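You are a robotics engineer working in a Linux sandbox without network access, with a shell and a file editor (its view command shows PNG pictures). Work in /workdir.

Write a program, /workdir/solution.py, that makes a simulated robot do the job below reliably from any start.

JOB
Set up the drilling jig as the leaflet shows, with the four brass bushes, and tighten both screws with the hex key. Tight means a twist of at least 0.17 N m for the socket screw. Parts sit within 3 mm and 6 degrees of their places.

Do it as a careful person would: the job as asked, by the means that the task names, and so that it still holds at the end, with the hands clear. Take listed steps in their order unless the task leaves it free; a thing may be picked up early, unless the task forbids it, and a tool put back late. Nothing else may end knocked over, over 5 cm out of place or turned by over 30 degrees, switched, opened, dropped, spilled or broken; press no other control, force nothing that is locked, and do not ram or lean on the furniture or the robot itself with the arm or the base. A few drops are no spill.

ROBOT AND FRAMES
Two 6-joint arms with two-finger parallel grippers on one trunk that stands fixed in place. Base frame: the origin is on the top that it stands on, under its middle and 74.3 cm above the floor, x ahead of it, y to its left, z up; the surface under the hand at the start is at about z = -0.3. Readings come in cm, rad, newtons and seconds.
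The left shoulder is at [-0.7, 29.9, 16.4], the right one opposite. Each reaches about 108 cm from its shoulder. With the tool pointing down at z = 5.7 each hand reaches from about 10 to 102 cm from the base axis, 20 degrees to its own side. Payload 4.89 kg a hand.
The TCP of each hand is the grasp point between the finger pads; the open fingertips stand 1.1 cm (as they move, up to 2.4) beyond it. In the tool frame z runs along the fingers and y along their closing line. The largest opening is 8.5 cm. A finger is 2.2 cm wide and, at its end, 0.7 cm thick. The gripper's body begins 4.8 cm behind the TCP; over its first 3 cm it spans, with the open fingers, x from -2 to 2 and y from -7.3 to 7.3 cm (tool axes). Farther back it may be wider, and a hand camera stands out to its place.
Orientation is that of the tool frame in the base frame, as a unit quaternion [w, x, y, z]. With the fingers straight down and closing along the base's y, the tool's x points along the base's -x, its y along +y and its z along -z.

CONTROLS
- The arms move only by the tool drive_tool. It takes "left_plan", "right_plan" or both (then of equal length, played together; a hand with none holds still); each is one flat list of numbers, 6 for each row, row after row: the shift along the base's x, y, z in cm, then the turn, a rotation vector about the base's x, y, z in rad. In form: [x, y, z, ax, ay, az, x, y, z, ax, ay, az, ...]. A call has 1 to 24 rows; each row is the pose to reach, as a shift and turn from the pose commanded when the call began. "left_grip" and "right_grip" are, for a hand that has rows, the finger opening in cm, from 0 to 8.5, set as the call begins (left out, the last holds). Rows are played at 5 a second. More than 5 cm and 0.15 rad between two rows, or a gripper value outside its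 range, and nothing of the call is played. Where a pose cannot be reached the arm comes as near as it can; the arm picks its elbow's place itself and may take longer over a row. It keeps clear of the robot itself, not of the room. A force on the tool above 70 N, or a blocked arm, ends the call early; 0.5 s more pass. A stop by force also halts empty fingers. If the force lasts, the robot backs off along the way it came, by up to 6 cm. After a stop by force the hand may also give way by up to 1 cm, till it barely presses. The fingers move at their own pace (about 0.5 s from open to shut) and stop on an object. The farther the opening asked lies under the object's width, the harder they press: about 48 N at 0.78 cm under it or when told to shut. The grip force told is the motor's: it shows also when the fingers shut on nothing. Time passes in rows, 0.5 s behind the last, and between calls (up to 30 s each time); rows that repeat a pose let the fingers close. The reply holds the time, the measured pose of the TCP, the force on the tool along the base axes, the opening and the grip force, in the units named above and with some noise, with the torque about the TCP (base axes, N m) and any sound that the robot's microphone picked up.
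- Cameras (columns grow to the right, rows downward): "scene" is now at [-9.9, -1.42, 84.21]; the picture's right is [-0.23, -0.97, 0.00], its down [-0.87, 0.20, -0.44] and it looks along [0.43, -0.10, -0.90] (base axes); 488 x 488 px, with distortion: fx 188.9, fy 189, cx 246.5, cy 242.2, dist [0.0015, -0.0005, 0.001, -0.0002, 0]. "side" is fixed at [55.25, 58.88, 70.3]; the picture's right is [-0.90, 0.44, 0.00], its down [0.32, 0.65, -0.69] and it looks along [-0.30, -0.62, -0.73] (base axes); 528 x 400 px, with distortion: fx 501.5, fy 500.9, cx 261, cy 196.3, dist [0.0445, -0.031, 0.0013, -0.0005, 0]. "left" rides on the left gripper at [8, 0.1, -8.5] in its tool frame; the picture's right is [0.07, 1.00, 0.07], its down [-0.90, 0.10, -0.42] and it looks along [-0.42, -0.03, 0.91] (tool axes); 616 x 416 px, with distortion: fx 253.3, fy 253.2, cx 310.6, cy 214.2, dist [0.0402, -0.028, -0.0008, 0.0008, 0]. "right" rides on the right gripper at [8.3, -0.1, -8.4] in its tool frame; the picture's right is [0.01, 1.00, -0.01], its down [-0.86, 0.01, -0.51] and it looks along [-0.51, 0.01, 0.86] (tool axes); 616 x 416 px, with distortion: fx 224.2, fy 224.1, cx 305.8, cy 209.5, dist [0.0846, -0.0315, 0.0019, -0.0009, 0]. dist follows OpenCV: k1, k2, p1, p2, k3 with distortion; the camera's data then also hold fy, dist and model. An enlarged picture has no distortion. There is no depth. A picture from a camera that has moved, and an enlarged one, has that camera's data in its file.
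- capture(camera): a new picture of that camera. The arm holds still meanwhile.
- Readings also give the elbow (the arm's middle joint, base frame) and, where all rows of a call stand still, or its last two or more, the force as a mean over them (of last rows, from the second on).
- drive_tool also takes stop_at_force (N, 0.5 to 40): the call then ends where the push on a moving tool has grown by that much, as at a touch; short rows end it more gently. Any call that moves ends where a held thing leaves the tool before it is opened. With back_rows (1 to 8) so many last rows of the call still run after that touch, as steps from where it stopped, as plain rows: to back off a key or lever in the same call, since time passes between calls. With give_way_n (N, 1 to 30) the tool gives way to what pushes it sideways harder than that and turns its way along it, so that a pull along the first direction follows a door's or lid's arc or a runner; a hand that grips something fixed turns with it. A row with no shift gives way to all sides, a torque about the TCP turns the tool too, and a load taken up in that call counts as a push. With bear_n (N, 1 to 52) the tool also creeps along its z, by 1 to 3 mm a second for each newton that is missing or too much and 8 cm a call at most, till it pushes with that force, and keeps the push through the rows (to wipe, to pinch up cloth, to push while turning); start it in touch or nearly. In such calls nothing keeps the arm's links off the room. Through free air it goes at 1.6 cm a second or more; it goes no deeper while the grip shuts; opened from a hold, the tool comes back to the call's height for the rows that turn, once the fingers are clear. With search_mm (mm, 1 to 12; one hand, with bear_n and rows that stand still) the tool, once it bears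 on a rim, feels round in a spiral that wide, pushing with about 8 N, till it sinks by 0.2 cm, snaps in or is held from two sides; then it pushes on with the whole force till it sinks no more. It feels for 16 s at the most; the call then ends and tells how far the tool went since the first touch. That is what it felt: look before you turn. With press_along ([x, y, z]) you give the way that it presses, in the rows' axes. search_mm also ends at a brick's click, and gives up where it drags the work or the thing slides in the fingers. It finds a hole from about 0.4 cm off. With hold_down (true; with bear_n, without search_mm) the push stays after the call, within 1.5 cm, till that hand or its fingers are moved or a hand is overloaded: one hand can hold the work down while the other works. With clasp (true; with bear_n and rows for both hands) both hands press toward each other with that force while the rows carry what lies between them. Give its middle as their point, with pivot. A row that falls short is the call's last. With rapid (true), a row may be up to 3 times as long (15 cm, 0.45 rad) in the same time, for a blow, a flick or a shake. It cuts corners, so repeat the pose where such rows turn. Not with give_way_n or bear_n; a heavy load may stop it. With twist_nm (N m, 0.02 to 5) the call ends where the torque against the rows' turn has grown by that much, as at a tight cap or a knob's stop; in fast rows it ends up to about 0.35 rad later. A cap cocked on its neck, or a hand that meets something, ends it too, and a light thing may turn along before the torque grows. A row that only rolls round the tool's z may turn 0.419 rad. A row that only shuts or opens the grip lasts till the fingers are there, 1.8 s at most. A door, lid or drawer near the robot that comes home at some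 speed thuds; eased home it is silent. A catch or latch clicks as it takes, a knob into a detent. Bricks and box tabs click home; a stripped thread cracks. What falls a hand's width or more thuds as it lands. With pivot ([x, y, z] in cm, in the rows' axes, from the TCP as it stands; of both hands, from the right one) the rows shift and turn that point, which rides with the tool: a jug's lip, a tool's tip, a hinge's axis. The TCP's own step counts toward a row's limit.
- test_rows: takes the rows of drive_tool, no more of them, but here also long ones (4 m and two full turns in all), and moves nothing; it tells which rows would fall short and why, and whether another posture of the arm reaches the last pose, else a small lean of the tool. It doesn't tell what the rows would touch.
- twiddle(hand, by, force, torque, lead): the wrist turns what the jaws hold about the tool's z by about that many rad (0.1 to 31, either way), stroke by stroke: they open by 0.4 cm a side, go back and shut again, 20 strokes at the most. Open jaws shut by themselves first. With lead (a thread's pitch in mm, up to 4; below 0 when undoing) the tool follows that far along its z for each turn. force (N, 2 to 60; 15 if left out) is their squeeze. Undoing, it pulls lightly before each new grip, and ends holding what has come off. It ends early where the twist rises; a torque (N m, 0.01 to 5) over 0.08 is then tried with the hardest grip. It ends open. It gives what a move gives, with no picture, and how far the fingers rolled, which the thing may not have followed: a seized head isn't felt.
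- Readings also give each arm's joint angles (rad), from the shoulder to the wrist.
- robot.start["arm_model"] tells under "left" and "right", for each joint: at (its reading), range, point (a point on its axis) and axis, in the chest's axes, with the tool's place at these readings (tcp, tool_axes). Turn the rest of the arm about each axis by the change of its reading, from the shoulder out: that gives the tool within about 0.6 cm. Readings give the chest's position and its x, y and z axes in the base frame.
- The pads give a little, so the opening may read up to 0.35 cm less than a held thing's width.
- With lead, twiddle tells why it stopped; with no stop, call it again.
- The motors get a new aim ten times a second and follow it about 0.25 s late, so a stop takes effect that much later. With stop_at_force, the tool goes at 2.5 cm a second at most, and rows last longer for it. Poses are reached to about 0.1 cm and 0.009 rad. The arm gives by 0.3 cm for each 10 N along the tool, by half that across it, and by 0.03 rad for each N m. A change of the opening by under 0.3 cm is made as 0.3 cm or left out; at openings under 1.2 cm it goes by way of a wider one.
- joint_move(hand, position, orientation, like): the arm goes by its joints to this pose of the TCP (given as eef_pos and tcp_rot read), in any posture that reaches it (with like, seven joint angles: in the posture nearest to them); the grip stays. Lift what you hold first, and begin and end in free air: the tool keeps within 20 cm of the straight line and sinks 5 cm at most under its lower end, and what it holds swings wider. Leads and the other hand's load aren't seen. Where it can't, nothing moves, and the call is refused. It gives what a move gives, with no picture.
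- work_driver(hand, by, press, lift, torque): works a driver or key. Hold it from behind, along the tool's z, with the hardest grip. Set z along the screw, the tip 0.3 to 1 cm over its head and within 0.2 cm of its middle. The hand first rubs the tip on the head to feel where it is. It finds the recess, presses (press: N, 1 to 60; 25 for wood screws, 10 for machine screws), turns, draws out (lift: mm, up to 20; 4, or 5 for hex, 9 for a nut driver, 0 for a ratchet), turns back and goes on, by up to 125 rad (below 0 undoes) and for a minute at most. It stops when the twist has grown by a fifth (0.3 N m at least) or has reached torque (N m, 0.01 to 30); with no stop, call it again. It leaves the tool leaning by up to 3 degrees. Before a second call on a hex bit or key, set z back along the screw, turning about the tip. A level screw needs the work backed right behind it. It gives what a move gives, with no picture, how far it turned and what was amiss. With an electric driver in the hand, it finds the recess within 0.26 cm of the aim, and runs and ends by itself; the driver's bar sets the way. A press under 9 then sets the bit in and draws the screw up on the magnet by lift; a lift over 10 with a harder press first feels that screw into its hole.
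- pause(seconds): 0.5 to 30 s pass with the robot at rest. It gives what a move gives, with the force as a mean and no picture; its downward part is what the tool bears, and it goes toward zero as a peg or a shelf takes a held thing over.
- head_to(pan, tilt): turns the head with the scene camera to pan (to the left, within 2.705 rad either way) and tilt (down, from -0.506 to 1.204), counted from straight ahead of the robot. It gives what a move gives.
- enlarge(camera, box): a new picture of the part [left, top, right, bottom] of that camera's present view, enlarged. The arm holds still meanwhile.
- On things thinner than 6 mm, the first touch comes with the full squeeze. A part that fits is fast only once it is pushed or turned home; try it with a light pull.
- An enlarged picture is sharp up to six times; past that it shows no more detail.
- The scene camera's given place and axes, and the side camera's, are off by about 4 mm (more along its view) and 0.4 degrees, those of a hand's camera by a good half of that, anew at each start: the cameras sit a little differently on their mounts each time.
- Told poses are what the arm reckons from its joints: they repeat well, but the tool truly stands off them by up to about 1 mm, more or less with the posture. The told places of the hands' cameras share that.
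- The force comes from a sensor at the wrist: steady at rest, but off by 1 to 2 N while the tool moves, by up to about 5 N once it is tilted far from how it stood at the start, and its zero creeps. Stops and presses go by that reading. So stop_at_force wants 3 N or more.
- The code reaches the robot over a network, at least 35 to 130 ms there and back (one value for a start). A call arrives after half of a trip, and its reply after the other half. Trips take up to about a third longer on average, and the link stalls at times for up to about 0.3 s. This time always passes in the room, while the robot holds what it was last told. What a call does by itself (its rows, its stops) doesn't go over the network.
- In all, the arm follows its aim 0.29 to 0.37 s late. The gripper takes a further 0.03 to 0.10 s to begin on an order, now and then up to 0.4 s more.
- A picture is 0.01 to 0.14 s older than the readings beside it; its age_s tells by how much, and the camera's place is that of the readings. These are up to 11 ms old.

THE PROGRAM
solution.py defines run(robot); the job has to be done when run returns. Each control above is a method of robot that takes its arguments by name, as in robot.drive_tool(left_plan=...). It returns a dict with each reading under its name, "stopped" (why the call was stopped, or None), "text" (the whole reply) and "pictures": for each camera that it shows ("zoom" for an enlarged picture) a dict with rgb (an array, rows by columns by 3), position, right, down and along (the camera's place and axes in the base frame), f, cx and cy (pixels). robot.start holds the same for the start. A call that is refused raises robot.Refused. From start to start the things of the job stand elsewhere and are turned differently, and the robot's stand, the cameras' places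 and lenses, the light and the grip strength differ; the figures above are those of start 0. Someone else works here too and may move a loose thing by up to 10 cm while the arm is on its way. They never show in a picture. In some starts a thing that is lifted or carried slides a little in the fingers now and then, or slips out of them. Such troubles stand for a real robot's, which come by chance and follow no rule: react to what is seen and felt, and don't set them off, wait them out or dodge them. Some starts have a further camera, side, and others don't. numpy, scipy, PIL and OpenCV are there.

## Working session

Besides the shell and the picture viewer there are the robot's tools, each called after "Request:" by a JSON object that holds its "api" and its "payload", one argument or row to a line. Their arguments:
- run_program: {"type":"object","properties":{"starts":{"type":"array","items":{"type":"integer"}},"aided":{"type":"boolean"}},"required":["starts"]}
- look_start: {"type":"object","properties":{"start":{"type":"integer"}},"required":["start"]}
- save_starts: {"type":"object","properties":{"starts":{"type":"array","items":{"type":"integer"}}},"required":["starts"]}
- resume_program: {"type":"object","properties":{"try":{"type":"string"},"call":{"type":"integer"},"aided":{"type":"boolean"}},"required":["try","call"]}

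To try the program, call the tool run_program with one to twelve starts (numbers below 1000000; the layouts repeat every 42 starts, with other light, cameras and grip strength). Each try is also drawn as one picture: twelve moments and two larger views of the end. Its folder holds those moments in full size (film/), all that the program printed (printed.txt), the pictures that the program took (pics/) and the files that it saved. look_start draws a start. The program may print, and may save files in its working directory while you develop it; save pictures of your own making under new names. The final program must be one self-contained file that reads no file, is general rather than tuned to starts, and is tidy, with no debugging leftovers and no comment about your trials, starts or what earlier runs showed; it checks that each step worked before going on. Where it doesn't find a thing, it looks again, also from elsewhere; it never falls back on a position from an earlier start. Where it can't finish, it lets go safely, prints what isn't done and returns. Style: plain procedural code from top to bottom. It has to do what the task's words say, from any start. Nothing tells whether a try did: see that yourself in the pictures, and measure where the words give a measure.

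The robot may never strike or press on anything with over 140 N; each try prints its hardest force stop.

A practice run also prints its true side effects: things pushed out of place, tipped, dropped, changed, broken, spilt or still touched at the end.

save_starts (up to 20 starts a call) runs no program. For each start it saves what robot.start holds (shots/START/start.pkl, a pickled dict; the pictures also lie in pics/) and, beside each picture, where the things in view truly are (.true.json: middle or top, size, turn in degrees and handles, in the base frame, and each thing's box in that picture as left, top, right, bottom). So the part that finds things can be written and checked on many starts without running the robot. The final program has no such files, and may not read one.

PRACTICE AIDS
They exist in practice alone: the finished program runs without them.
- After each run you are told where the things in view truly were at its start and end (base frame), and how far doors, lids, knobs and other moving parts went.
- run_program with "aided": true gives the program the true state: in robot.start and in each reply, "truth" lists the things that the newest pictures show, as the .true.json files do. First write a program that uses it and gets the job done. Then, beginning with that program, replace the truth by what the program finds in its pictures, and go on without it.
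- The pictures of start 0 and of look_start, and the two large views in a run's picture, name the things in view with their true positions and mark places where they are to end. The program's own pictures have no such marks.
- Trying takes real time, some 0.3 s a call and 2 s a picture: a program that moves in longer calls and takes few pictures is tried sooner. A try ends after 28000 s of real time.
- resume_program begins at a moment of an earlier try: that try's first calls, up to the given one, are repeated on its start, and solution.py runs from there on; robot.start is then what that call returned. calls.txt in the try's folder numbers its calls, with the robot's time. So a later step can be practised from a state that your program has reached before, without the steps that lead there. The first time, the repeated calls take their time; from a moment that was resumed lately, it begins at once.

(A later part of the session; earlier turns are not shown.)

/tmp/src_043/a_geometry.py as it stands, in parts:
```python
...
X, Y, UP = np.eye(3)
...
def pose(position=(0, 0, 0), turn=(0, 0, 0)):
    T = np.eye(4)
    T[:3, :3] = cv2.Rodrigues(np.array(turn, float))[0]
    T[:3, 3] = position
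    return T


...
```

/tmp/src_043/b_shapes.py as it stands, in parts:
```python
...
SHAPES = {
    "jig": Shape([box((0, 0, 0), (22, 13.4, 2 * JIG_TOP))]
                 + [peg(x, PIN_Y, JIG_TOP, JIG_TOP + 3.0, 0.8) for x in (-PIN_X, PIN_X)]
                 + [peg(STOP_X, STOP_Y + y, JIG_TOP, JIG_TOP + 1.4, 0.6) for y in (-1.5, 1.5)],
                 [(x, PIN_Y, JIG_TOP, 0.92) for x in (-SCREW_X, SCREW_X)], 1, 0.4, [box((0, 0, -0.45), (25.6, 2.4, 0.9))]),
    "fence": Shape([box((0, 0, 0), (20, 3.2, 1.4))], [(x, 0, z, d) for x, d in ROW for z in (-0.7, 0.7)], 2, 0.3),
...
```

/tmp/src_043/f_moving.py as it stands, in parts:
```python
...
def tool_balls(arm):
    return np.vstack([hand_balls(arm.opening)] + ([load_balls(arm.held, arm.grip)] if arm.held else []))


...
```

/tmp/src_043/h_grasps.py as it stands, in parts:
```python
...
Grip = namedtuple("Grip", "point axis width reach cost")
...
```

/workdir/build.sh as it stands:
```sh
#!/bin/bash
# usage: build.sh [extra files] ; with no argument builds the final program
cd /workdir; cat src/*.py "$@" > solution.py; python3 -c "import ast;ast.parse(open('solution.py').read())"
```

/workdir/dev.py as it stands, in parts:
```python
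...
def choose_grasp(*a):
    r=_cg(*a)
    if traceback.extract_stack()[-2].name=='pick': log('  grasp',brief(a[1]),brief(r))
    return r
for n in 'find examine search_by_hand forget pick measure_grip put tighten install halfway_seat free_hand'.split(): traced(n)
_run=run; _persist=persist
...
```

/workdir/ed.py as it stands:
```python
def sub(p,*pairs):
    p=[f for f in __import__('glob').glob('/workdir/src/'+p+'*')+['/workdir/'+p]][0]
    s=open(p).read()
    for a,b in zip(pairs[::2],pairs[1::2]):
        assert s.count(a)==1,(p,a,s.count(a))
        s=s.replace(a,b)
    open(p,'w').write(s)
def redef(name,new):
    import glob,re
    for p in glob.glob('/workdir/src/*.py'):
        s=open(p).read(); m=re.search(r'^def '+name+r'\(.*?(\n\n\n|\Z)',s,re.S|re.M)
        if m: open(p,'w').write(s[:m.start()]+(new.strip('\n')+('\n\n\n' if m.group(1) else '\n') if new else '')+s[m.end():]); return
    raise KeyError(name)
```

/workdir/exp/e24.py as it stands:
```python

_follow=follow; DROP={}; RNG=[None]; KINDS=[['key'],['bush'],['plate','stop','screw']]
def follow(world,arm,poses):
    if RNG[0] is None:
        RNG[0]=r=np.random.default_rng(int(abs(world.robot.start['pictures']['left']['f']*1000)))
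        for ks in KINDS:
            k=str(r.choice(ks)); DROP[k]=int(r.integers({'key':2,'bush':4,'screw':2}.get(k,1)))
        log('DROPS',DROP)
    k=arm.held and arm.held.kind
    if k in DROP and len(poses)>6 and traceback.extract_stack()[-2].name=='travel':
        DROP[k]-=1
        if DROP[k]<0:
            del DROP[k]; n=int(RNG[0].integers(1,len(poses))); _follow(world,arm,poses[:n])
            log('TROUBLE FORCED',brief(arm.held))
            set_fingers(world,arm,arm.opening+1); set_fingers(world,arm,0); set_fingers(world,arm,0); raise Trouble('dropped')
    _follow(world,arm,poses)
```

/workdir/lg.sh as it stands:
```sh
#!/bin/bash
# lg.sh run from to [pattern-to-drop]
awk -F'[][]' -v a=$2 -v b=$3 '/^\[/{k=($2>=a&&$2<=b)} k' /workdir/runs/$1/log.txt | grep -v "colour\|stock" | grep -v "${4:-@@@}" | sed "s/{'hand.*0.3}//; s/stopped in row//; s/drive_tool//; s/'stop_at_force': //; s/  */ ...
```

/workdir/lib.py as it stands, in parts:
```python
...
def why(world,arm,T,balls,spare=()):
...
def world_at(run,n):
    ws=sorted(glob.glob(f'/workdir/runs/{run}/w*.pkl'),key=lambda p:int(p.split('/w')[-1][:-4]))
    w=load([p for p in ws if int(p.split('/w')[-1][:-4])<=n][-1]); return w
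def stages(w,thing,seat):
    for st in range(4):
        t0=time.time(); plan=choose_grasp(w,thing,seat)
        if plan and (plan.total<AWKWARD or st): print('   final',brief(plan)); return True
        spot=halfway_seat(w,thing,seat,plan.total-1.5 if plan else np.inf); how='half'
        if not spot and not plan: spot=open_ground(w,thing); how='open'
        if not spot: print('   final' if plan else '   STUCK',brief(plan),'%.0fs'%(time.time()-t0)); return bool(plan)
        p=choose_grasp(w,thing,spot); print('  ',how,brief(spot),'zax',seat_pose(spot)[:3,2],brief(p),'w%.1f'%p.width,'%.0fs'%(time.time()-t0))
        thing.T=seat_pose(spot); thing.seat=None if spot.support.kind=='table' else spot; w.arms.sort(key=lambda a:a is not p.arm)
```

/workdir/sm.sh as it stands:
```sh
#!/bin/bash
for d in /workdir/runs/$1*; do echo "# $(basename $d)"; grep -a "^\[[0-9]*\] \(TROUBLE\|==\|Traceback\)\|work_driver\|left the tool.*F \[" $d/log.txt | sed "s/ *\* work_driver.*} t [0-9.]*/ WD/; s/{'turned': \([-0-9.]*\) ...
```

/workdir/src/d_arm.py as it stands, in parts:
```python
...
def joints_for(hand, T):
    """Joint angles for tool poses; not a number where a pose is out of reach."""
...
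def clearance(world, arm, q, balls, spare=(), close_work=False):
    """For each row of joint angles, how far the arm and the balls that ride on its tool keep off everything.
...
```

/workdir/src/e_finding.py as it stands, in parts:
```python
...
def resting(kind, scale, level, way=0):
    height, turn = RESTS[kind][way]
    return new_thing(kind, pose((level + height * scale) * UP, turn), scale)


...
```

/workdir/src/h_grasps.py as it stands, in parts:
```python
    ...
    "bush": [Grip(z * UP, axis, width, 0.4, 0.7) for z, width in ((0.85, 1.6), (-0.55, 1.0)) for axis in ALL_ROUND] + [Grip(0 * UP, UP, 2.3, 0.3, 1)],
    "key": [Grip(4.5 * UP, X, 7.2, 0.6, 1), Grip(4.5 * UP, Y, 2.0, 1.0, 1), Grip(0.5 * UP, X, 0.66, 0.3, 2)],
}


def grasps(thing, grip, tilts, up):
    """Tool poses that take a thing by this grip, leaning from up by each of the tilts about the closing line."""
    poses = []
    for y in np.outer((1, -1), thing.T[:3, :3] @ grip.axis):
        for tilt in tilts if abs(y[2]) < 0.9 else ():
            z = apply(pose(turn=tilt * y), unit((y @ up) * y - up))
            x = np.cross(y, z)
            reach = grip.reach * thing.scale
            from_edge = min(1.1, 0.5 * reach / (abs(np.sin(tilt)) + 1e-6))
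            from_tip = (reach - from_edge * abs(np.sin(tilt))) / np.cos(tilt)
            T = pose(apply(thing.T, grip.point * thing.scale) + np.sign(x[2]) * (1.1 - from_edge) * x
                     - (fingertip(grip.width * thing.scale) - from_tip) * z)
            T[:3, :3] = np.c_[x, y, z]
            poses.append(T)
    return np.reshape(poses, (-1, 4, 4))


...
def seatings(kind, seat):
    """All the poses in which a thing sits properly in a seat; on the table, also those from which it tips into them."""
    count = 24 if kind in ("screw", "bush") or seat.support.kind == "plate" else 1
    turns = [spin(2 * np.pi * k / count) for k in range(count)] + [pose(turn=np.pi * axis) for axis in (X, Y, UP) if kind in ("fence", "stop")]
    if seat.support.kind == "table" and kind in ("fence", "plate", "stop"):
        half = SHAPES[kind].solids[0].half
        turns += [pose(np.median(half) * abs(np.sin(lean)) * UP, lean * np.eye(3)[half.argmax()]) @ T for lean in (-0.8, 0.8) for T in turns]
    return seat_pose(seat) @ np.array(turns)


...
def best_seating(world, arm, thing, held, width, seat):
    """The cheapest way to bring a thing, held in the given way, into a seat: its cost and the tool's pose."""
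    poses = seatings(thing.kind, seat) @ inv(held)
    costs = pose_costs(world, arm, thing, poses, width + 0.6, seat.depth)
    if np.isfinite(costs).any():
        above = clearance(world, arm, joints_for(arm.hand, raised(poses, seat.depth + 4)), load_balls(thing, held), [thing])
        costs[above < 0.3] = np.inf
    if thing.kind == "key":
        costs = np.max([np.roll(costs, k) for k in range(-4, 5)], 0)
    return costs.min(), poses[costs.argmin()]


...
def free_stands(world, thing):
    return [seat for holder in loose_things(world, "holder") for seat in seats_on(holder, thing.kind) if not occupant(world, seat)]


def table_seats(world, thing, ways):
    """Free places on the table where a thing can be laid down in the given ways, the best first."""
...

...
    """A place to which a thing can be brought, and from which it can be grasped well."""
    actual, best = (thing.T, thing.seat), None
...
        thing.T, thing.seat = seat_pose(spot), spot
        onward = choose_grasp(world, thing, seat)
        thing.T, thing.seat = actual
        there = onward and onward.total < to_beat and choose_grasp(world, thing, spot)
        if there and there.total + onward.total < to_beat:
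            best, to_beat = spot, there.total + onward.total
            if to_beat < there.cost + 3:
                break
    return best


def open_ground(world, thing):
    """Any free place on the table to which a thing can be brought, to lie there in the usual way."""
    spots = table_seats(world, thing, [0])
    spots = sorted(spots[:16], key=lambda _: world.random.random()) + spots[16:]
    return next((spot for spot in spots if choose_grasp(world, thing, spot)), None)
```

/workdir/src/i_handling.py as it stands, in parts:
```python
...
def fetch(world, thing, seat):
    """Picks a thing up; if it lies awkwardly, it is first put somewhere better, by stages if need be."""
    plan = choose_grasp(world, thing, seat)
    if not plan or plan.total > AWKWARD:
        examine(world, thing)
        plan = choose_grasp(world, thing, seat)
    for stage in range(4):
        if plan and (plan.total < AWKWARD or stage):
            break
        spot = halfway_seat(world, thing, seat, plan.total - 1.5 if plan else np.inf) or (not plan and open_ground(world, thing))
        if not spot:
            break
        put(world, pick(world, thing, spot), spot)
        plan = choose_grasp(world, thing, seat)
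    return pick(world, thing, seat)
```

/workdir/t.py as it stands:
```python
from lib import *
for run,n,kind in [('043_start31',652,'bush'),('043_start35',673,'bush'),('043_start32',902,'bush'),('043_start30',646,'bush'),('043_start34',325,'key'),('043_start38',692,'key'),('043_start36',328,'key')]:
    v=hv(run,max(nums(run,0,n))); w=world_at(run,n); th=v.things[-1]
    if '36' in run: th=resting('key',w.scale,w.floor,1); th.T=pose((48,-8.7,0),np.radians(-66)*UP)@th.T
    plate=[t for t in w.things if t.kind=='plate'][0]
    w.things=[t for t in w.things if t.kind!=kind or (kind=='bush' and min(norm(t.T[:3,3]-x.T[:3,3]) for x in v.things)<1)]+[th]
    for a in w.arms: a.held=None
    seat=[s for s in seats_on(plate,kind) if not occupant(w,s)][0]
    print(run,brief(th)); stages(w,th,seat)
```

```bash
cd /workdir && cat > t2.py <<'E'
from ed import *
sub('h_','''    if seat.support.kind == "table" and kind in ("fence", "plate", "stop"):
        half = SHAPES[kind].solids[0].half
        turns += [pose(np.median(half) * abs(np.sin(lean)) * UP, lean * np.eye(3)[half.argmax()]) @ T for lean in (-0.8, 0.8) for T in turns]
''','''    up = seat.support.T[2, :3]
    if seat.support.kind == "table" and kind in LEANS and up @ resting(kind, 1, 0).T[2, :3] > 0.9:
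        lift, lean = LEANS[kind]
        turns += [pose(lift * up, side * lean) @ T for side in (-1, 1) for T in turns]
''','''def grasps(thing''','''# How far aslant a thing may be let go on the table, to tip into its usual rest: the lift of its middle, and its turn.
LEANS = {"fence": (1.15, 0.8 * X), "plate": (2.0, 0.8 * X), "stop": (0.8, 0.8 * Y), "bush": (0.5, 0.55 * Y), "key": (2.2, 0.4 * X)}


def grasps(thing''','''Grip(0.5 * UP, X, 0.66, 0.3, 2)],
}

''','''Grip(0.5 * UP, X, 0.66, 0.3, 2)],
}
''','''def halfway_seat(world, thing, seat, to_beat):
    """A place to which a thing can be brought, and from which it can be grasped well."""''','''def halfway_seat(world, thing, seat, spots, to_beat):
    """One of the spots, to which a thing can be brought and from which it can be brought on to the seat."""''',
'for spot in free_stands(world, thing) + table_seats(world, thing, [1 if thing.kind == "bush" else 0]):','for spot in spots:')
redef('open_ground','''
def better_place(world, thing, seat, to_beat):
    """Where to put a thing next. A bush or the key has to be stood up, and may have to be laid ready for that first."""
    stands = (table_seats(world, thing, [1]) if thing.kind == "bush" else []) + free_stands(world, thing)
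    beds = table_seats(world, thing, [0])
    spot = halfway_seat(world, thing, seat, stands or beds, to_beat)
    if spot or np.isfinite(to_beat):
        return spot
    anywhere = (bed for bed in sorted(beds, key=lambda _: world.random.random()) if choose_grasp(world, thing, bed))
    return (stands and halfway_seat(world, thing, stands[0], beds, to_beat)) or next(anywhere, None)
''')
sub('i_','halfway_seat(world, thing, seat, plan.total - 1.5 if plan else np.inf) or (not plan and open_ground(world, thing))','better_place(world, thing, seat, plan.total - 1.5 if plan else np.inf)')
sub('lib.py','''spot=halfway_seat(w,thing,seat,plan.total-1.5 if plan else np.inf); how='half'
        if not spot and not plan: spot=open_ground(w,thing); how='open'
''','''spot=better_place(w,thing,seat,plan.total-1.5 if plan else np.inf); how=''
''')
sub('dev.py','install halfway_seat','install better_place')
E
python3 t2.py; timeout 570 python3 -u t.py
```

```text
043_start31 <bush [13.92 -1.36  0.72] yaw -64.8 tilt 90.0>
    seat(table,[41.   26.03  1.07]) zax [0. 0. 1.] plan(left 4.21 5.14 zin[ 0.62 -0.   -0.78]) w1.6 5s
   final plan(left 0.23 0.64 zin[ 0.  0. -1.])
043_start35 <bush [ 53.76 -22.44   0.05] yaw 54.8 tilt 90.0>
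    seat(table,[ 41.   -14.03   0.05]) zax [0. 1. 0.] plan(left 0.39 0.62 zin[ 0.99 -0.    0.15]) w1.6 23s
    seat(table,[ 41.   -14.03   0.39]) zax [0. 0. 1.] plan(left 1.71 2.64 zin[ 0.62  0.   -0.78]) w1.6 2s
   final plan(left 0.24 0.65 zin[ 0.  0. -1.])
043_start32 <bush [ 28.59 -75.17   0.42] yaw 89.4 tilt 90.0>
    seat(table,[ 14.   -71.53   0.74]) zax [0. 0. 1.] plan(right 1.80 4.38 zin[ 0.9   0.   -0.43]) w1.5 18s
   final plan(right 0.50 1.06 zin[ 0.    0.3  -0.96])
043_start30 <bush [27.65 -4.29  0.21] yaw -31.0 tilt 180.0>
    seat(table,[29.   28.44 -0.11]) zax [0.71 0.71 0.  ] plan(right 0.61 2.28 zin[-0.07 -0.13  0.99]) w1.5 57s
    seat(table,[29.   28.44  0.22]) zax [0. 0. 1.] plan(left 2.52 3.46 zin[ 0.62 -0.   -0.78]) w1.5 1s
   final plan(left 0.74 1.29 zin[-0.26  0.15 -0.96])
043_start34 <key [41.41  3.21  0.22] yaw 112.3 tilt 85.9>
    seat(table,[29.   30.92  0.22]) zax [ 1.   -0.    0.07] plan(right 3.20 3.50 zin[ 0.   -1.   -0.07]) w0.7 14s
    seat(holder,[ 37.24 -20.77   5.88]) zax [0. 0. 1.] plan(left 4.29 6.04 zin[ 0.   -0.43 -0.9 ]) w7.7 1s
   final plan(left 0.24 0.24 zin[ 0.  0. -1.])
043_start38 <key [21.52 -4.77  2.41] yaw -106.7 tilt 108.7>
    seat(table,[14.   20.69  0.54]) zax [-1.    0.    0.07] plan(right 2.59 3.03 zin[-0.   -1.    0.03]) w0.6 40s
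    seat(holder,[ 18.68 -15.54   5.67]) zax [0. 0. 1.] plan(right 2.07 3.53 zin[ 0.   -0.78 -0.62]) w6.9 1s
   final plan(left 1.02 1.02 zin[ 0.  0. -1.])
043_start36 <key [48.   -8.7   5.21] yaw -66.0 tilt 180.0>
   STUCK None 37s
```

```bash
cd /workdir && python3 - <<'E'
from ed import *
sub('h_','''    if thing.kind == "key":
        costs = np.max''','''    if thing.kind == "key" and seat.support.kind == "plate":
        costs = np.max''')
E
sed -i "s/for run,n,kind in \[\(.*\)\]:/for run,n,kind in [\1][-1:]:/" t.py; timeout 570 python3 -u t.py; cp exp/e24.py exp/e25.py; sed -i "s/KINDS=.*/KINDS=[['key'],['bush']]/" exp/e25.py; ./build.sh dev.py exp/e25.py; du -sh runs; df -h . | tail -1
```

```text
043_start36 <key [48.   -8.7   5.21] yaw -66.0 tilt 180.0>
    seat(table,[32.   22.39  0.41]) zax [ 0.   -1.    0.07] plan(right 2.98 3.73 zin[-0.   -0.56  0.83]) w0.6 16s
    seat(holder,[ 41.25 -21.92   5.57]) zax [0. 0. 1.] plan(left 4.24 5.66 zin[ 0.   -0.43 -0.9 ]) w7.0 1s
   final plan(left 0.22 0.22 zin[ 0.  0. -1.])
14G	runs
/dev/vda        252G   16G   66G  20% /
```

Request:
{"api": "run_program", "payload": {
  "starts": [29,30,31,33,34,36,39,40],
  "aided": true
}}

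```text
start 29: the program ran to its end; ended at 1645 s after 917 calls; force stops 0; side effects: none; picture: runs/044_start29/film.png
truly, at the start (base frame, cm): jig fence middle [18.7, 5.8, -0.2], turned 86.0 degrees; side stop middle [32.7, 13.3, -0.1], turned 52.0 degrees; bush plate middle [31.9, 35.6, -0.3], turned -60.0 degrees; brass bush middle [23.3, -26.2, 3.1], turned 17.0 degrees; brass bush middle [23.2, -30.2, 3.1], turned -153.0 degrees; brass bush middle [23.1, -34.2, 3.1], turned -13.0 degrees; brass bush middle [23.0, -38.3, 3.1], turned 2.0 degrees; socket screw middle [15.6, -34.3, -0.4], turned -111.0 degrees; socket screw middle [36.2, -20.1, -0.4], turned -58.0 degrees; hex key middle [34.8, -29.4, 5.1], turned -91.0 degrees; leaflet middle [56.0, -3.3, 13.0], turned -85.0 degrees; black bush middle [28.2, -30.3, 3.1], turned -91.0 degrees; bush holder middle [28.7, -32.3, 1.1], turned -91.0 degrees; black bush middle [28.3, -26.3, 3.1], turned -91.0 degrees
truly, at the end (base frame, cm): jig fence middle [33.1, -6.4, 1.6], turned -90.0 degrees; side stop middle [25.5, 1.6, 1.7], turned 90.0 degrees; bush plate middle [31.9, -6.5, 2.9], turned -90.0 degrees; brass bush middle [30.2, -3.4, 3.5], turned 108.0 degrees; brass bush middle [30.2, -12.2, 3.5], turned 46.0 degrees; brass bush middle [30.2, -9.4, 3.5], turned 93.0 degrees; brass bush middle [30.1, -0.8, 3.5], turned 108.0 degrees; socket screw middle [33.0, -8.7, 2.2], turned 103.0 degrees; socket screw middle [33.1, -4.2, 2.2], turned 107.0 degrees
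The jig is set up and both screws are tight.

start 30: the program ran to its end; ended at 1316 s after 759 calls; force stops 0; side effects: none; picture: runs/044_start30/film.png
truly, at the start (base frame, cm): jig fence middle [29.7, 28.4, -0.2], turned 70.0 degrees; side stop middle [3.9, 16.0, -0.1], turned -142.0 degrees; bush plate middle [33.2, 45.7, -0.3], turned 28.0 degrees; brass bush middle [23.4, -12.0, 2.9], turned 25.0 degrees; brass bush middle [21.5, -15.2, 2.9], turned -43.0 degrees; brass bush middle [19.6, -18.5, 2.9], turned 4.0 degrees; brass bush middle [17.7, -21.7, 2.9], turned -177.0 degrees; socket screw middle [8.6, -10.8, -0.4], turned -180.0 degrees; socket screw middle [27.3, -7.3, -0.4], turned -30.0 degrees; leaflet middle [49.2, 8.3, 12.3], turned -98.0 degrees; hex key middle [31.3, -19.8, 4.8], turned -120.0 degrees; leaflet middle [50.8, 77.1, 12.3], turned -89.0 degrees; black bush middle [27.4, -14.3, 2.9], turned -120.0 degrees; cabinet leg middle [25.6, 68.9, 4.8], turned -89.0 degrees; black bush middle [25.5, -17.6, 2.9], turned -120.0 degrees; bush holder middle [25.0, -19.4, 1.0], turned -120.0 degrees
truly, at the end (base frame, cm): jig fence middle [26.2, 7.5, 1.5], turned -89.0 degrees; side stop middle [19.0, 14.9, 1.6], turned 91.0 degrees; bush plate middle [25.1, 7.5, 2.7], turned -89.0 degrees; brass bush middle [23.6, 2.2, 3.3], turned -122.0 degrees; brass bush middle [23.5, 10.3, 3.3], turned -132.0 degrees; brass bush middle [23.6, 4.7, 3.3], turned -174.0 degrees; brass bush middle [23.4, 12.8, 3.3], turned -131.0 degrees; socket screw middle [26.3, 5.4, 2.0], turned -27.0 degrees; socket screw middle [26.2, 9.6, 2.0], turned -7.0 degrees
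The jig is set up and both screws are tight.

start 31: the program ran to its end; ended at 1314 s after 797 calls; force stops 0; side effects: none; picture: runs/044_start31/film.png
truly, at the start (base frame, cm): jig fence middle [48.7, 31.8, 0.7], turned -43.0 degrees; side stop middle [44.5, 19.2, 0.8], turned 172.0 degrees; bush plate middle [21.8, 30.2, 0.6], turned 82.0 degrees; brass bush middle [16.0, -13.7, 3.9], turned -96.0 degrees; brass bush middle [17.6, -17.2, 3.9], turned 43.0 degrees; brass bush middle [19.3, -20.7, 3.9], turned 61.0 degrees; brass bush middle [21.0, -24.2, 3.9], turned -62.0 degrees; socket screw middle [25.5, -28.5, 0.5], turned -159.0 degrees; socket screw middle [24.7, -34.5, 0.5], turned -110.0 degrees; leaflet middle [58.1, 0.5, 12.3], turned -95.0 degrees; hex key middle [27.3, -11.5, 5.8], turned -65.0 degrees
truly, at the end (base frame, cm): jig fence middle [36.3, 4.6, 2.4], turned -95.0 degrees; side stop middle [29.7, 13.1, 2.5], turned -95.0 degrees; bush plate middle [35.1, 4.8, 3.7], turned -95.0 degrees; brass bush middle [33.6, 7.8, 4.3], turned 134.0 degrees; brass bush middle [33.2, 2.1, 4.3], turned 70.0 degrees; brass bush middle [34.0, 10.4, 4.3], turned -91.0 degrees; brass bush middle [32.9, -0.5, 4.3], turned 59.0 degrees; socket screw middle [36.1, 2.5, 3.0], turned 160.0 degrees; socket screw middle [36.5, 6.8, 3.0], turned -98.0 degrees
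The jig is set up and both screws are tight.

start 33: the program ran to its end; ended at 2528 s after 1300 calls; force stops 0; side effects: none; picture: runs/044_start33/film.png
truly, at the start (base frame, cm): jig fence middle [32.3, 54.6, 0.5], turned -86.0 degrees; side stop middle [37.9, 23.5, 0.6], turned -173.0 degrees; bush plate middle [17.9, 11.6, 0.4], turned 107.0 degrees; socket screw middle [23.1, 0.0, 0.3], turned 41.0 degrees; leaflet middle [55.9, 17.4, 13.1], turned -82.0 degrees; hex key middle [30.8, -15.1, 5.5], turned -87.0 degrees; black bush middle [24.7, -16.4, 3.7], turned -87.0 degrees; bush holder middle [25.3, -18.3, 1.7], turned -87.0 degrees; black bush middle [24.5, -12.6, 3.7], turned -87.0 degrees
truly, at the end (base frame, cm): jig fence middle [35.0, 11.6, 2.2], turned -83.0 degrees; side stop middle [27.0, 18.3, 2.3], turned 97.0 degrees; bush plate middle [33.9, 11.4, 3.4], turned -83.0 degrees; brass bush middle [32.0, 14.1, 4.1], turned 115.0 degrees; brass bush middle [32.6, 8.5, 4.1], turned -5.0 degrees; brass bush middle [31.7, 16.5, 4.1], turned -68.0 degrees; brass bush middle [32.9, 5.9, 4.1], turned 13.0 degrees; socket screw middle [35.2, 9.5, 2.8], turned -157.0 degrees; socket screw middle [34.7, 13.6, 2.8], turned 40.0 degrees
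The jig is set up and both screws are tight.

start 34: the program ran to its end; ended at 1196 s after 713 calls; force stops 0; side effects: none; picture: runs/044_start34/film.png
truly, at the start (base frame, cm): jig fence middle [48.7, 38.7, 0.3], turned -70.0 degrees; side stop middle [22.6, 31.7, 0.4], turned -62.0 degrees; bush plate middle [12.9, 13.5, 0.2], turned 108.0 degrees; brass bush middle [26.0, -15.2, 3.8], turned -102.0 degrees; brass bush middle [25.1, -19.3, 3.8], turned 173.0 degrees; brass bush middle [24.2, -23.5, 3.8], turned 78.0 degrees; brass bush middle [23.3, -27.6, 3.8], turned 73.0 degrees; socket screw middle [15.8, -16.3, 0.1], turned 125.0 degrees; socket screw middle [18.9, -37.7, 0.1], turned 120.0 degrees; leaflet middle [55.6, 0.4, 13.2], turned -87.0 degrees; hex key middle [37.2, -20.8, 5.9], turned -102.0 degrees; black bush middle [30.3, -20.4, 3.8], turned -102.0 degrees; bush holder middle [30.3, -22.6, 1.7], turned -102.0 degrees; black bush middle [31.2, -16.3, 3.8], turned -102.0 degrees
truly, at the end (base frame, cm): jig fence middle [33.1, 4.2, 2.2], turned 92.0 degrees; side stop middle [24.8, 12.3, 2.3], turned -88.0 degrees; bush plate middle [31.9, 4.1, 3.6], turned -88.0 degrees; brass bush middle [30.0, 7.1, 4.3], turned 17.0 degrees; brass bush middle [30.2, 0.9, 4.3], turned 45.0 degrees; brass bush middle [29.8, 10.0, 4.3], turned 122.0 degrees; brass bush middle [30.3, -1.9, 4.3], turned 147.0 degrees; socket screw middle [33.2, 1.8, 2.8], turned -75.0 degrees; socket screw middle [33.0, 6.5, 2.8], turned 59.0 degrees
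The jig is set up and both screws are tight.

start 36: the program ran to its end; ended at 3312 s after 1601 calls; force stops 2, the hardest at 87 N; side effects: none; picture: runs/044_start36/film.png
truly, at the start (base frame, cm): jig fence middle [45.9, 30.8, 0.5], turned -154.0 degrees; side stop middle [20.1, 0.7, 0.5], turned -152.0 degrees; bush plate middle [5.9, 15.9, 0.4], turned 95.0 degrees; brass bush middle [29.7, -22.8, 3.7], turned 131.0 degrees; brass bush middle [31.0, -26.5, 3.7], turned 57.0 degrees; brass bush middle [32.2, -30.1, 3.7], turned -145.0 degrees; brass bush middle [33.5, -33.8, 3.7], turned -99.0 degrees; socket screw middle [25.1, -44.2, 0.3], turned -57.0 degrees; socket screw middle [18.1, -16.3, 0.3], turned 5.0 degrees; leaflet middle [59.4, -2.6, 12.5], turned -87.0 degrees; hex key middle [41.2, -21.9, 5.6], turned -71.0 degrees; black bush middle [35.5, -24.9, 3.7], turned -71.0 degrees; bush holder middle [36.6, -26.6, 1.7], turned -71.0 degrees; black bush middle [34.3, -21.2, 3.7], turned -71.0 degrees
truly, at the end (base frame, cm): jig fence middle [36.9, -4.6, 2.2], turned -89.0 degrees; side stop middle [29.6, 3.0, 2.3], turned 91.0 degrees; bush plate middle [35.8, -4.6, 3.4], turned -89.0 degrees; brass bush middle [34.1, -1.7, 4.1], turned -83.0 degrees; brass bush middle [29.8, -23.3, 4.4], turned 5.0 degrees; brass bush middle [34.2, -7.4, 4.1], turned -44.0 degrees; brass bush middle [34.1, 0.9, 4.1], turned 138.0 degrees; socket screw middle [37.0, -6.7, 2.8], turned 84.0 degrees; socket screw middle [37.0, -2.5, 2.8], turned 15.0 degrees
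Not done: bushes (the bush is not where it was seen).

start 39: the program ran to its end; ended at 1962 s after 1161 calls; force stops 0; side effects: none; picture: runs/044_start39/film.png
truly, at the start (base frame, cm): jig fence middle [31.7, 28.9, -0.1], turned -113.0 degrees; side stop middle [16.1, -4.7, -0.1], turned 151.0 degrees; bush plate middle [33.8, 14.6, -0.2], turned -159.0 degrees; brass bush middle [28.8, -22.4, 3.0], turned 154.0 degrees; brass bush middle [28.5, -26.1, 3.0], turned -97.0 degrees; brass bush middle [28.1, -29.7, 3.0], turned -149.0 degrees; brass bush middle [27.7, -33.4, 3.0], turned 146.0 degrees; socket screw middle [17.3, -34.9, -0.3], turned -102.0 degrees; socket screw middle [21.6, -42.6, -0.3], turned -166.0 degrees; leaflet middle [56.9, -15.5, 13.3], turned -98.0 degrees; hex key middle [39.1, -26.2, 4.8], turned -96.0 degrees; black bush middle [33.1, -26.5, 3.0], turned -96.0 degrees; bush holder middle [33.3, -28.4, 1.1], turned -96.0 degrees; black bush middle [33.5, -22.9, 3.0], turned -96.0 degrees
truly, at the end (base frame, cm): jig fence middle [34.1, -5.5, 1.5], turned 85.0 degrees; side stop middle [27.7, 2.5, 1.6], turned -95.0 degrees; bush plate middle [33.0, -5.5, 2.7], turned -95.0 degrees; brass bush middle [28.8, -22.4, 3.0], turned 154.0 degrees; brass bush middle [28.5, -26.1, 3.0], turned -97.0 degrees; brass bush middle [28.1, -29.7, 3.0], turned -149.0 degrees; brass bush middle [27.7, -33.4, 3.0], turned 146.0 degrees; socket screw middle [33.9, -7.5, 2.5], turned 160.0 degrees; socket screw middle [34.3, -3.5, 2.2], turned -62.0 degrees
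Not done: tightening, key back in its holder, bushes (stopped in row 11 (right hand): the held thing left the tool; the commanded pose is now the measured one).

start 40: the program ran to its end; ended at 594 s after 408 calls; force stops 0; side effects: none; picture: runs/044_start40/film.png
truly, at the start (base frame, cm): jig fence middle [23.8, 32.7, 0.3], turned -179.0 degrees; side stop middle [13.6, 3.2, 0.4], turned 131.0 degrees; bush plate middle [43.8, 23.0, 0.2], turned -110.0 degrees; brass bush middle [28.0, -32.2, 3.6], turned -93.0 degrees; brass bush middle [28.4, -36.1, 3.6], turned -12.0 degrees; brass bush middle [28.7, -39.9, 3.6], turned -79.0 degrees; brass bush middle [29.1, -43.8, 3.6], turned 65.0 degrees; socket screw middle [37.9, -20.5, 0.1], turned -21.0 degrees; hex key middle [39.4, -34.0, 5.5], turned -84.0 degrees; leaflet middle [58.3, -9.5, 12.7], turned -88.0 degrees; black bush middle [32.8, -31.7, 3.6], turned -84.0 degrees; black bush middle [33.2, -35.6, 3.6], turned -84.0 degrees; bush holder middle [33.9, -37.5, 1.6], turned -84.0 degrees
truly, at the end (base frame, cm): jig fence middle [35.5, -6.9, 2.1], turned -94.0 degrees; side stop middle [28.9, 1.3, 2.2], turned 85.0 degrees; bush plate middle [34.4, -6.9, 3.3], turned -94.0 degrees; brass bush middle [28.0, -32.2, 3.6], turned -93.0 degrees; brass bush middle [28.4, -36.1, 3.6], turned -12.0 degrees; brass bush middle [28.7, -39.9, 3.6], turned -79.0 degrees; brass bush middle [29.1, -43.8, 3.6], turned 65.0 degrees; socket screw middle [35.4, -9.1, 3.0], turned -167.0 degrees; socket screw middle [35.7, -4.8, 3.0], turned 164.0 degrees; hex key middle [39.5, -34.0, 5.5], turned 96.0 degrees; black bush middle [33.2, -35.6, 3.6], turned -84.0 degrees; black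 bush middle [32.8, -31.7, 3.6], turned -84.0 degrees; bush holder middle [33.9, -37.5, 1.6], turned -84.0 degrees; leaflet middle [58.5, -9.5, 12.7], turned -88.0 degrees
Not done: tightening, key back in its holder, bushes (no clear way for the arm).
The arms are not folded away (no clear way for the arm).
```

```bash
cd /workdir && ./sm.sh 044 | sed 's/<[a-z]* [-0-9. ]*: yaw[^;]*//g; s/the held thing left the tool; the commanded pose is//g; s/ is not where it was seen/ ?/g' | cut -c1-800; W=220 ./lg.sh 044_start40 330 400 "free_hand\|gap\|off " | tail -22 | cut -c1-200
```

```text
# 044_start29
45: fence;91: ! the fence can't be brought to its place as it is held;105: ! the fence ?;172: plate;199: screw;262: screw;368: tighten;381: ! FORCED ;384: ! dropped;511: WD 1.588;537: WD 14.573;561: WD TIGHT 0.279;571: tighten;594: WD 0.541;620: WD 10.35;646: WD TIGHT 4.765;657: put_key_back;731: ! FORCED ;734: ! dropped;897: check_over;

# 044_start30
47: fence;109: plate;138: screw;173: screw;270: tighten;283: ! FORCED ;286: ! dropped;370: WD 2.985;392: WD TIGHT 7.959;403: tighten;424: WD NOREC 0.0;502: WD TIGHT 6.056;513: put_key_back;556: ! FORCED ;559: ! dropped;739: check_over;

# 044_start31
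47: fence;106: plate;165: screw;204: screw;237: tighten;271: WD 11.729;274: ! FORCED ;277: ! dropped;334: ! the key ?;386: ! the key is not seen in its place;419: ! the key ?;505: WD TIGHT 5.899;516: tighten;537: WD 11.397;559: WD TIGHT 6.021;569: put_key_back;670: ! FORCED ;673: ! dropped;777: check_over;

# 044_start33
47: fence;107: plate;136: screw;153: SLIP;153: ! ;179: SLIP;179: ! ;218: screw;237: SLIP;237: ! ;278: tighten;312: WD NOREC 0.0;315: ! FORCED ;318: ! dropped;339: ! the arm fell short;356: ! the arm fell short;371: ! the key lies badly in the fingers;429: WD NOREC 0.0;509: WD 6.301;531: WD 1.763;553: WD NOREC 0.0;609: tighten;630: WD NOREC 0.0;655: ! the key lies askew in the fingers;715: WD 3.84;737: WD NOREC 0.0;819: WD NOREC 0.0;901: WD NOREC 0.0;924: ! the key lies askew in the fingers;984: WD NOREC 0.0;1040: put_key_back;1160: ! FORCED ;1163: ! dropped;1191: ! the fingers missed the bush;1212: ! the bush ?;1280: check_over;

# 044_start34
47: fence;143: plate;151: ! the fingers met something beside the plate;191: screw;256: screw;289: tighten;302: ! FORCED ;305: ! dropped;412: WD 5.393;434: WD TIGHT 9.634;445: tighten;466: WD 1.745;488: WD 9.093;510: WD TIGHT 0.035;520: put_key_back;590: ! FORCED ;593: ! dropped;693: check_over;

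# 044_start36
45: fence;101: plate;132: screw;169: screw;264: tighten;296: WD 8.081;299: ! FORCED ;302: ! dropped;305: SLIP;305: ! ;369: ! no clear way for the arm;451: ! no key is to be seen;498: ! no clear way for the arm;549: ! the fingers missed the key;571: ! the fingers missed the key;612: WD {'stops so far': '2, the hardest at 87 N', 'turned;636: WD TIGHT {'stops so far': '2, the hardest at 87 N', 't;646: tighten;667: WD {'stops so far': '2, the hardest at 87 N', 'turned;691: WD TIGHT {'stops so far': '2, the hardest at 87 N', 't;701: put_key_back;771: ! FORCED ;774: ! dropped;880: ! the bush ?;946: ! the bush ?;958: ! the bush ?;1063: ! no clear way for the arm;1148: ! no bush is to be seen;1228: ! no bush is to be seen;1291: ! the bush ?;1373: ! no clear way for the arm;1461: ! no bush is to be

# 044_start39
47: fence;86: ! the fingers missed the stop;128: plate;155: screw;197: ! left hand would fall short: row 2, 3 (row 2: the arm;210: ! left hand would fall short: row 3 (row 3: the arm wo;268: screw;329: tighten;361: WD 12.985;366: ! FORCED ;369: ! dropped;391: ! the key lies badly in the fingers;448: ! the key ?;497: SLIP;497: ! ;599: ! there is no way to grasp the key;625: ! the key ?;736: ! there is no way to grasp the key;826: ! there is no way to grasp the key;912: ! there is no way to grasp the key;1002: ! there is no way to grasp the key;1086: ! there is no way to grasp the key;1143: SLIP;1143: ! the held thing left the tool; the commanded pose i;1155: ! the key ?;

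# 044_start40
45: fence;109: plate;136: screw;160: SLIP;160: ! ;200: screw;289: tighten;302: ! FORCED ;305: ! dropped;375: ! left hand would fall short: row 4 (row 4: joint 3 at;378: ! no clear way for the arm;380: ! no clear way for the arm;382: ! no clear way for the arm;384: ! no clear way for the arm;386: ! no clear way for the arm;388: ! no clear way for the arm;390: ! no clear way for the arm;392: ! no clear way for the arm;394: ! no clear way for the arm;396: ! no clear way for the arm;397: ! no clear way for the arm;398: ! no clear way for the arm;399: ! no clear way for the arm;400: ! no clear way for the arm;401: ! no clear way for the arm;402: ! no clear way for the arm;403: ! no clear way for the arm;404: ! no clear way for the arm;405: ! no clear way for the arm;406: ! no clear way for the 

[388] TROUBLE no clear way for the arm
[389] grasp <key [ 39.47 -34.05 5.35] yaw -84.4 tilt 0.3 m0.67 s0.66> plan(left 0.22 0.22 zin[ 0. 0. -1.])
[390] pick <key [ 39.47 -34.05 5.35] yaw -84.4 tilt 0.3 m0.67 s0.66> seat(plate,[35.79 -4.88 9.95]) TROUBLE no clear way for the arm
[390] tighten seat(plate,[35.79 -4.88 9.95]) TROUBLE no clear way for the arm
[390] TROUBLE no clear way for the arm
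[391] grasp <key [ 39.47 -34.05 5.35] yaw -84.4 tilt 0.3 m0.67 s0.66> plan(left 0.23 0.24 zin[ 0. 0. -1.])
[392] pick <key [ 39.47 -34.05 5.35] yaw -84.4 tilt 0.3 m0.67 s0.66> seat(plate,[35.79 -4.88 9.95]) TROUBLE no clear way for the arm
[392] tighten seat(plate,[35.79 -4.88 9.95]) TROUBLE no clear way for the arm
[392] TROUBLE no clear way for the arm
[393] grasp <key [ 39.47 -34.05 5.35] yaw -84.4 tilt 0.3 m0.67 s0.66> plan(left 0.23 0.24 zin[ 0. 0. -1.])
[394] pick <key [ 39.47 -34.05 5.35] yaw -84.4 tilt 0.3 m0.67 s0.66> seat(plate,[35.79 -4.88 9.95]) TROUBLE no clear way for the arm
[394] tighten seat(plate,[35.79 -4.88 9.95]) TROUBLE no clear way for the arm
[394] TROUBLE no clear way for the arm
[395] grasp <key [ 39.47 -34.05 5.35] yaw -84.4 tilt 0.3 m0.67 s0.66> plan(left 0.23 0.24 zin[ 0. 0. -1.])
[396] pick <key [ 39.47 -34.05 5.35] yaw -84.4 tilt 0.3 m0.67 s0.66> seat(plate,[35.79 -4.88 9.95]) TROUBLE no clear way for the arm
[396] tighten seat(plate,[35.79 -4.88 9.95]) TROUBLE no clear way for the arm
[396] TROUBLE no clear way for the arm
[397] == park
[397] TROUBLE no clear way for the arm
[398] TROUBLE no clear way for the arm
[399] TROUBLE no clear way for the arm
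[400] TROUBLE no clear way for the arm
```

```bash
cd /workdir && W=260 ./lg.sh 044_start40 366 378 "free_hand\|gap\|off " | head -12; cat > t.py <<'E'
from lib import *
w=world_at('044_start40',397)
for a in w.arms: print(a.hand,a.q,a.T[:3,3],a.T[:3,2],clearance(w,a,a.q[None],tool_balls(a)),why(w,a,a.T,tool_balls(a)),joints_for(a.hand,a.T))
E
python3 t.py; echo; W=230 ./lg.sh 044_start36 299 620 "free_hand\|gap\|off \|find \|examine\|tighten" | head -40
```

```text
[367] measure_grip left -> <key [ 39.44 -34.03 10.55] yaw -85.0 tilt 0.3 m0.72 s0.91>
[370] measure_grip left -> <key [ 39.37 -34.03 9.42] yaw -84.3 tilt 0.2 m0.74 s0.92>
[373] * {6} t 540.5 22 (left hand): touch {} [40.92, -33.9, 10.9] F [0.2, 0.6, 1.9] M [-0.08, -0.05, 0.06] 6.99
[375] put left seat(holder,[ 39.41 -34.08 5.39]) TROUBLE left hand would fall short: row 4 (row 4: joint 3 at its end (1 is at the shoulder); short by 1.0 cm and 0.0 rad; another posture of the arm reaches the last pose)
[375] tighten seat(plate,[35.79 -4.88 9.95]) TROUBLE left hand would fall short: row 4 (row 4: joint 3 at its end (1 is at the shoulder); short by 1.0 cm and 0.0 rad; another posture of the arm reaches the last pose)
[375] TROUBLE left hand would fall short: row 4 (row 4: joint 3 at its end (1 is at the shoulder); short by 1.0 cm and 0.0 rad; another posture of the arm reaches the last pose)
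[377] grasp <key [ 39.47 -34.05 5.35] yaw -84.4 tilt 0.3 m0.67 s0.66> plan(left 0.22 0.22 zin[ 0. 0. -1.])
[378] pick <key [ 39.47 -34.05 5.35] yaw -84.4 tilt 0.3 m0.67 s0.66> seat(plate,[35.79 -4.88 9.95]) TROUBLE no clear way for the arm
[378] tighten seat(plate,[35.79 -4.88 9.95]) TROUBLE no clear way for the arm
[378] TROUBLE no clear way for the arm
left [ 0.86  1.22  0.09  1.04  1.22 -2.24] [ 42.82 -33.68  16.99] [-0.42 -0.04 -0.91] [3.96] ik [[nan nan nan nan nan nan]]
right [1.57 0.04 0.33 1.9  2.41 0.  ] [ 10.65  -9.59 104.73] [ 0.74  0.67 -0.03] [3.] ok 3.14 [[ 1.57  0.04  0.33  1.9   2.4  -0.  ]]

[299] TROUBLE FORCED <key [36.95 -2.37 12.39] yaw -178.5 tilt 0.1>
[302] TROUBLE dropped
[305] * {} t 463.9 8 (right hand): the held thing left the tool {} [39.3, -7.98, 16.27] F [0.0, 0.1, -0.2] M [-0.01, 0.01, 0.0] 0.0
[305] put right seat(holder,[ 41.24 -21.91 5.58]) TROUBLE 8 (right hand): the held thing left the tool; the commanded pose is now the measured one
[305] TROUBLE 8 (right hand): the held thing left the tool; the commanded pose is now the measured one
[306] forget <key [39.29 -7.97 13.05] yaw -148.8 tilt 0.2> -> None
[328] search_by_hand key 5 TROUBLE no key is to be seen
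[364] forget <key [36.8 -0.68 1.88] yaw 55.8 tilt 71.0 m0.65 s0.32> -> None
[369] search_by_hand key 14 TROUBLE no clear way for the arm
[369] TROUBLE no clear way for the arm
[389] forget <key [35.56 5.31 6.03] yaw 44.6 tilt 74.3 m0.52 s0.90> -> None
[422] forget <key [ 36.99 -35.39 8.89] yaw 18.9 tilt 177.5 m0.59 s1.00> -> None
[451] search_by_hand key 14 TROUBLE no key is to be seen
[451] TROUBLE no key is to be seen
[498] search_by_hand key 14 TROUBLE no clear way for the arm
[498] TROUBLE no clear way for the arm
[517] * {} t 980.6 7 (right hand): the force on the tool passed its limit at 83 N (the readings are from after the stop) {'stops so far': '1, the hardest at 83 N'} [35.31, -1.66, 13.33] F [0.9, 7.5, 0.1] M [-0.43, -0.06, 0.28] 0.0
[519] * {} t 982.2 3 (right hand): the force on the tool passed its limit at 87 N (the readings are from after the stop) {'stops so far': '2, the hardest at 87 N'} [35.07, -1.86, 13.16] F [1.6, 9.1, -0.1] M [-0.45, 0.04, 0.29] 0.0
[537] search_by_hand key 14 -> <key [37.3 -2.48 10.11] yaw -109.8 tilt 4.5 m0.61 s0.47>
[537] grasp <key [37.3 -2.48 10.11] yaw -109.8 tilt 4.5 m0.61 s0.47> plan(right 0.28 0.28 zin[-0. 0. -1.])
[544] inspect <key [37.11 -2.32 10.14] yaw -98.0 tilt 1.8 m0.46 s0.93> 0.01
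[549] forget <key [37.11 -2.32 10.14] yaw -98.0 tilt 1.8 m0.61 s0.47> -> None
[549] pick <key [37.11 -2.32 10.14] yaw -98.0 tilt 1.8 m0.61 s0.47> seat(plate,[37. -2.43 10.14]) TROUBLE the fingers missed the key
[549] TROUBLE the fingers missed the key
[559] search_by_hand key 5 -> <key [36.81 -2.63 10.12] yaw -76.1 tilt 4.2 m0.75 s0.72>
[559] grasp <key [36.81 -2.63 10.12] yaw -76.1 tilt 4.2 m0.75 s0.72> plan(right 2.01 2.02 zin[-0. -0. -1.])
[566] inspect <key [36.97 -2.64 10.13] yaw -87.2 tilt 2.6 m0.48 s0.94> 0.03
[571] forget <key [36.97 -2.64 10.13] yaw -87.2 tilt 2.6 m0.75 s0.72> -> None
[571] pick <key [36.97 -2.64 10.13] yaw -87.2 tilt 2.6 m0.75 s0.72> seat(plate,[37. -2.43 10.14]) TROUBLE the fingers missed the key
[571] TROUBLE the fingers missed the key
[580] search_by_hand key 5 -> <key [37.16 -2.26 10.11] yaw -54.9 tilt 3.7 m0.91 s0.94>
[580] grasp <key [37.16 -2.26 10.11] yaw -54.9 tilt 3.7 m0.91 s0.94> plan(right 4.22 4.22 zin[-0. 0. -1.])
[585] inspect <key [37.16 -2.23 10.01] yaw -55.2 tilt 3.7 m0.96 s0.95> 0.51
[591] measure_grip right -> <key [37.13 -2.29 13.94] yaw -55.2 tilt 3.7 m0.88 s0.84>
[591] pick <key [37.13 -2.29 13.94] yaw -55.2 tilt 3.7 m0.91 s0.94> seat(plate,[37. -2.43 10.14]) -> right
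[594] measure_grip right -> <key [37.02 -2.43 14.68] yaw -89.4 tilt 0.3 m0.86 s0.85>
[603] sight [np.int64(92), np.int64(94), np.int64(94)]
[606] measure_grip right -> <key [37.01 -2.41 12.24] yaw -89.4 tilt 0.2 m0.94 s0.84>
[609] measure_grip right -> <key [37. -2.4 11.17] yaw -89.4 tilt 0.3 m0.96 s0.82>
[611] tip [-0.05 0.1 8.79] [37.03 -2.39 14.38] 0.02
```

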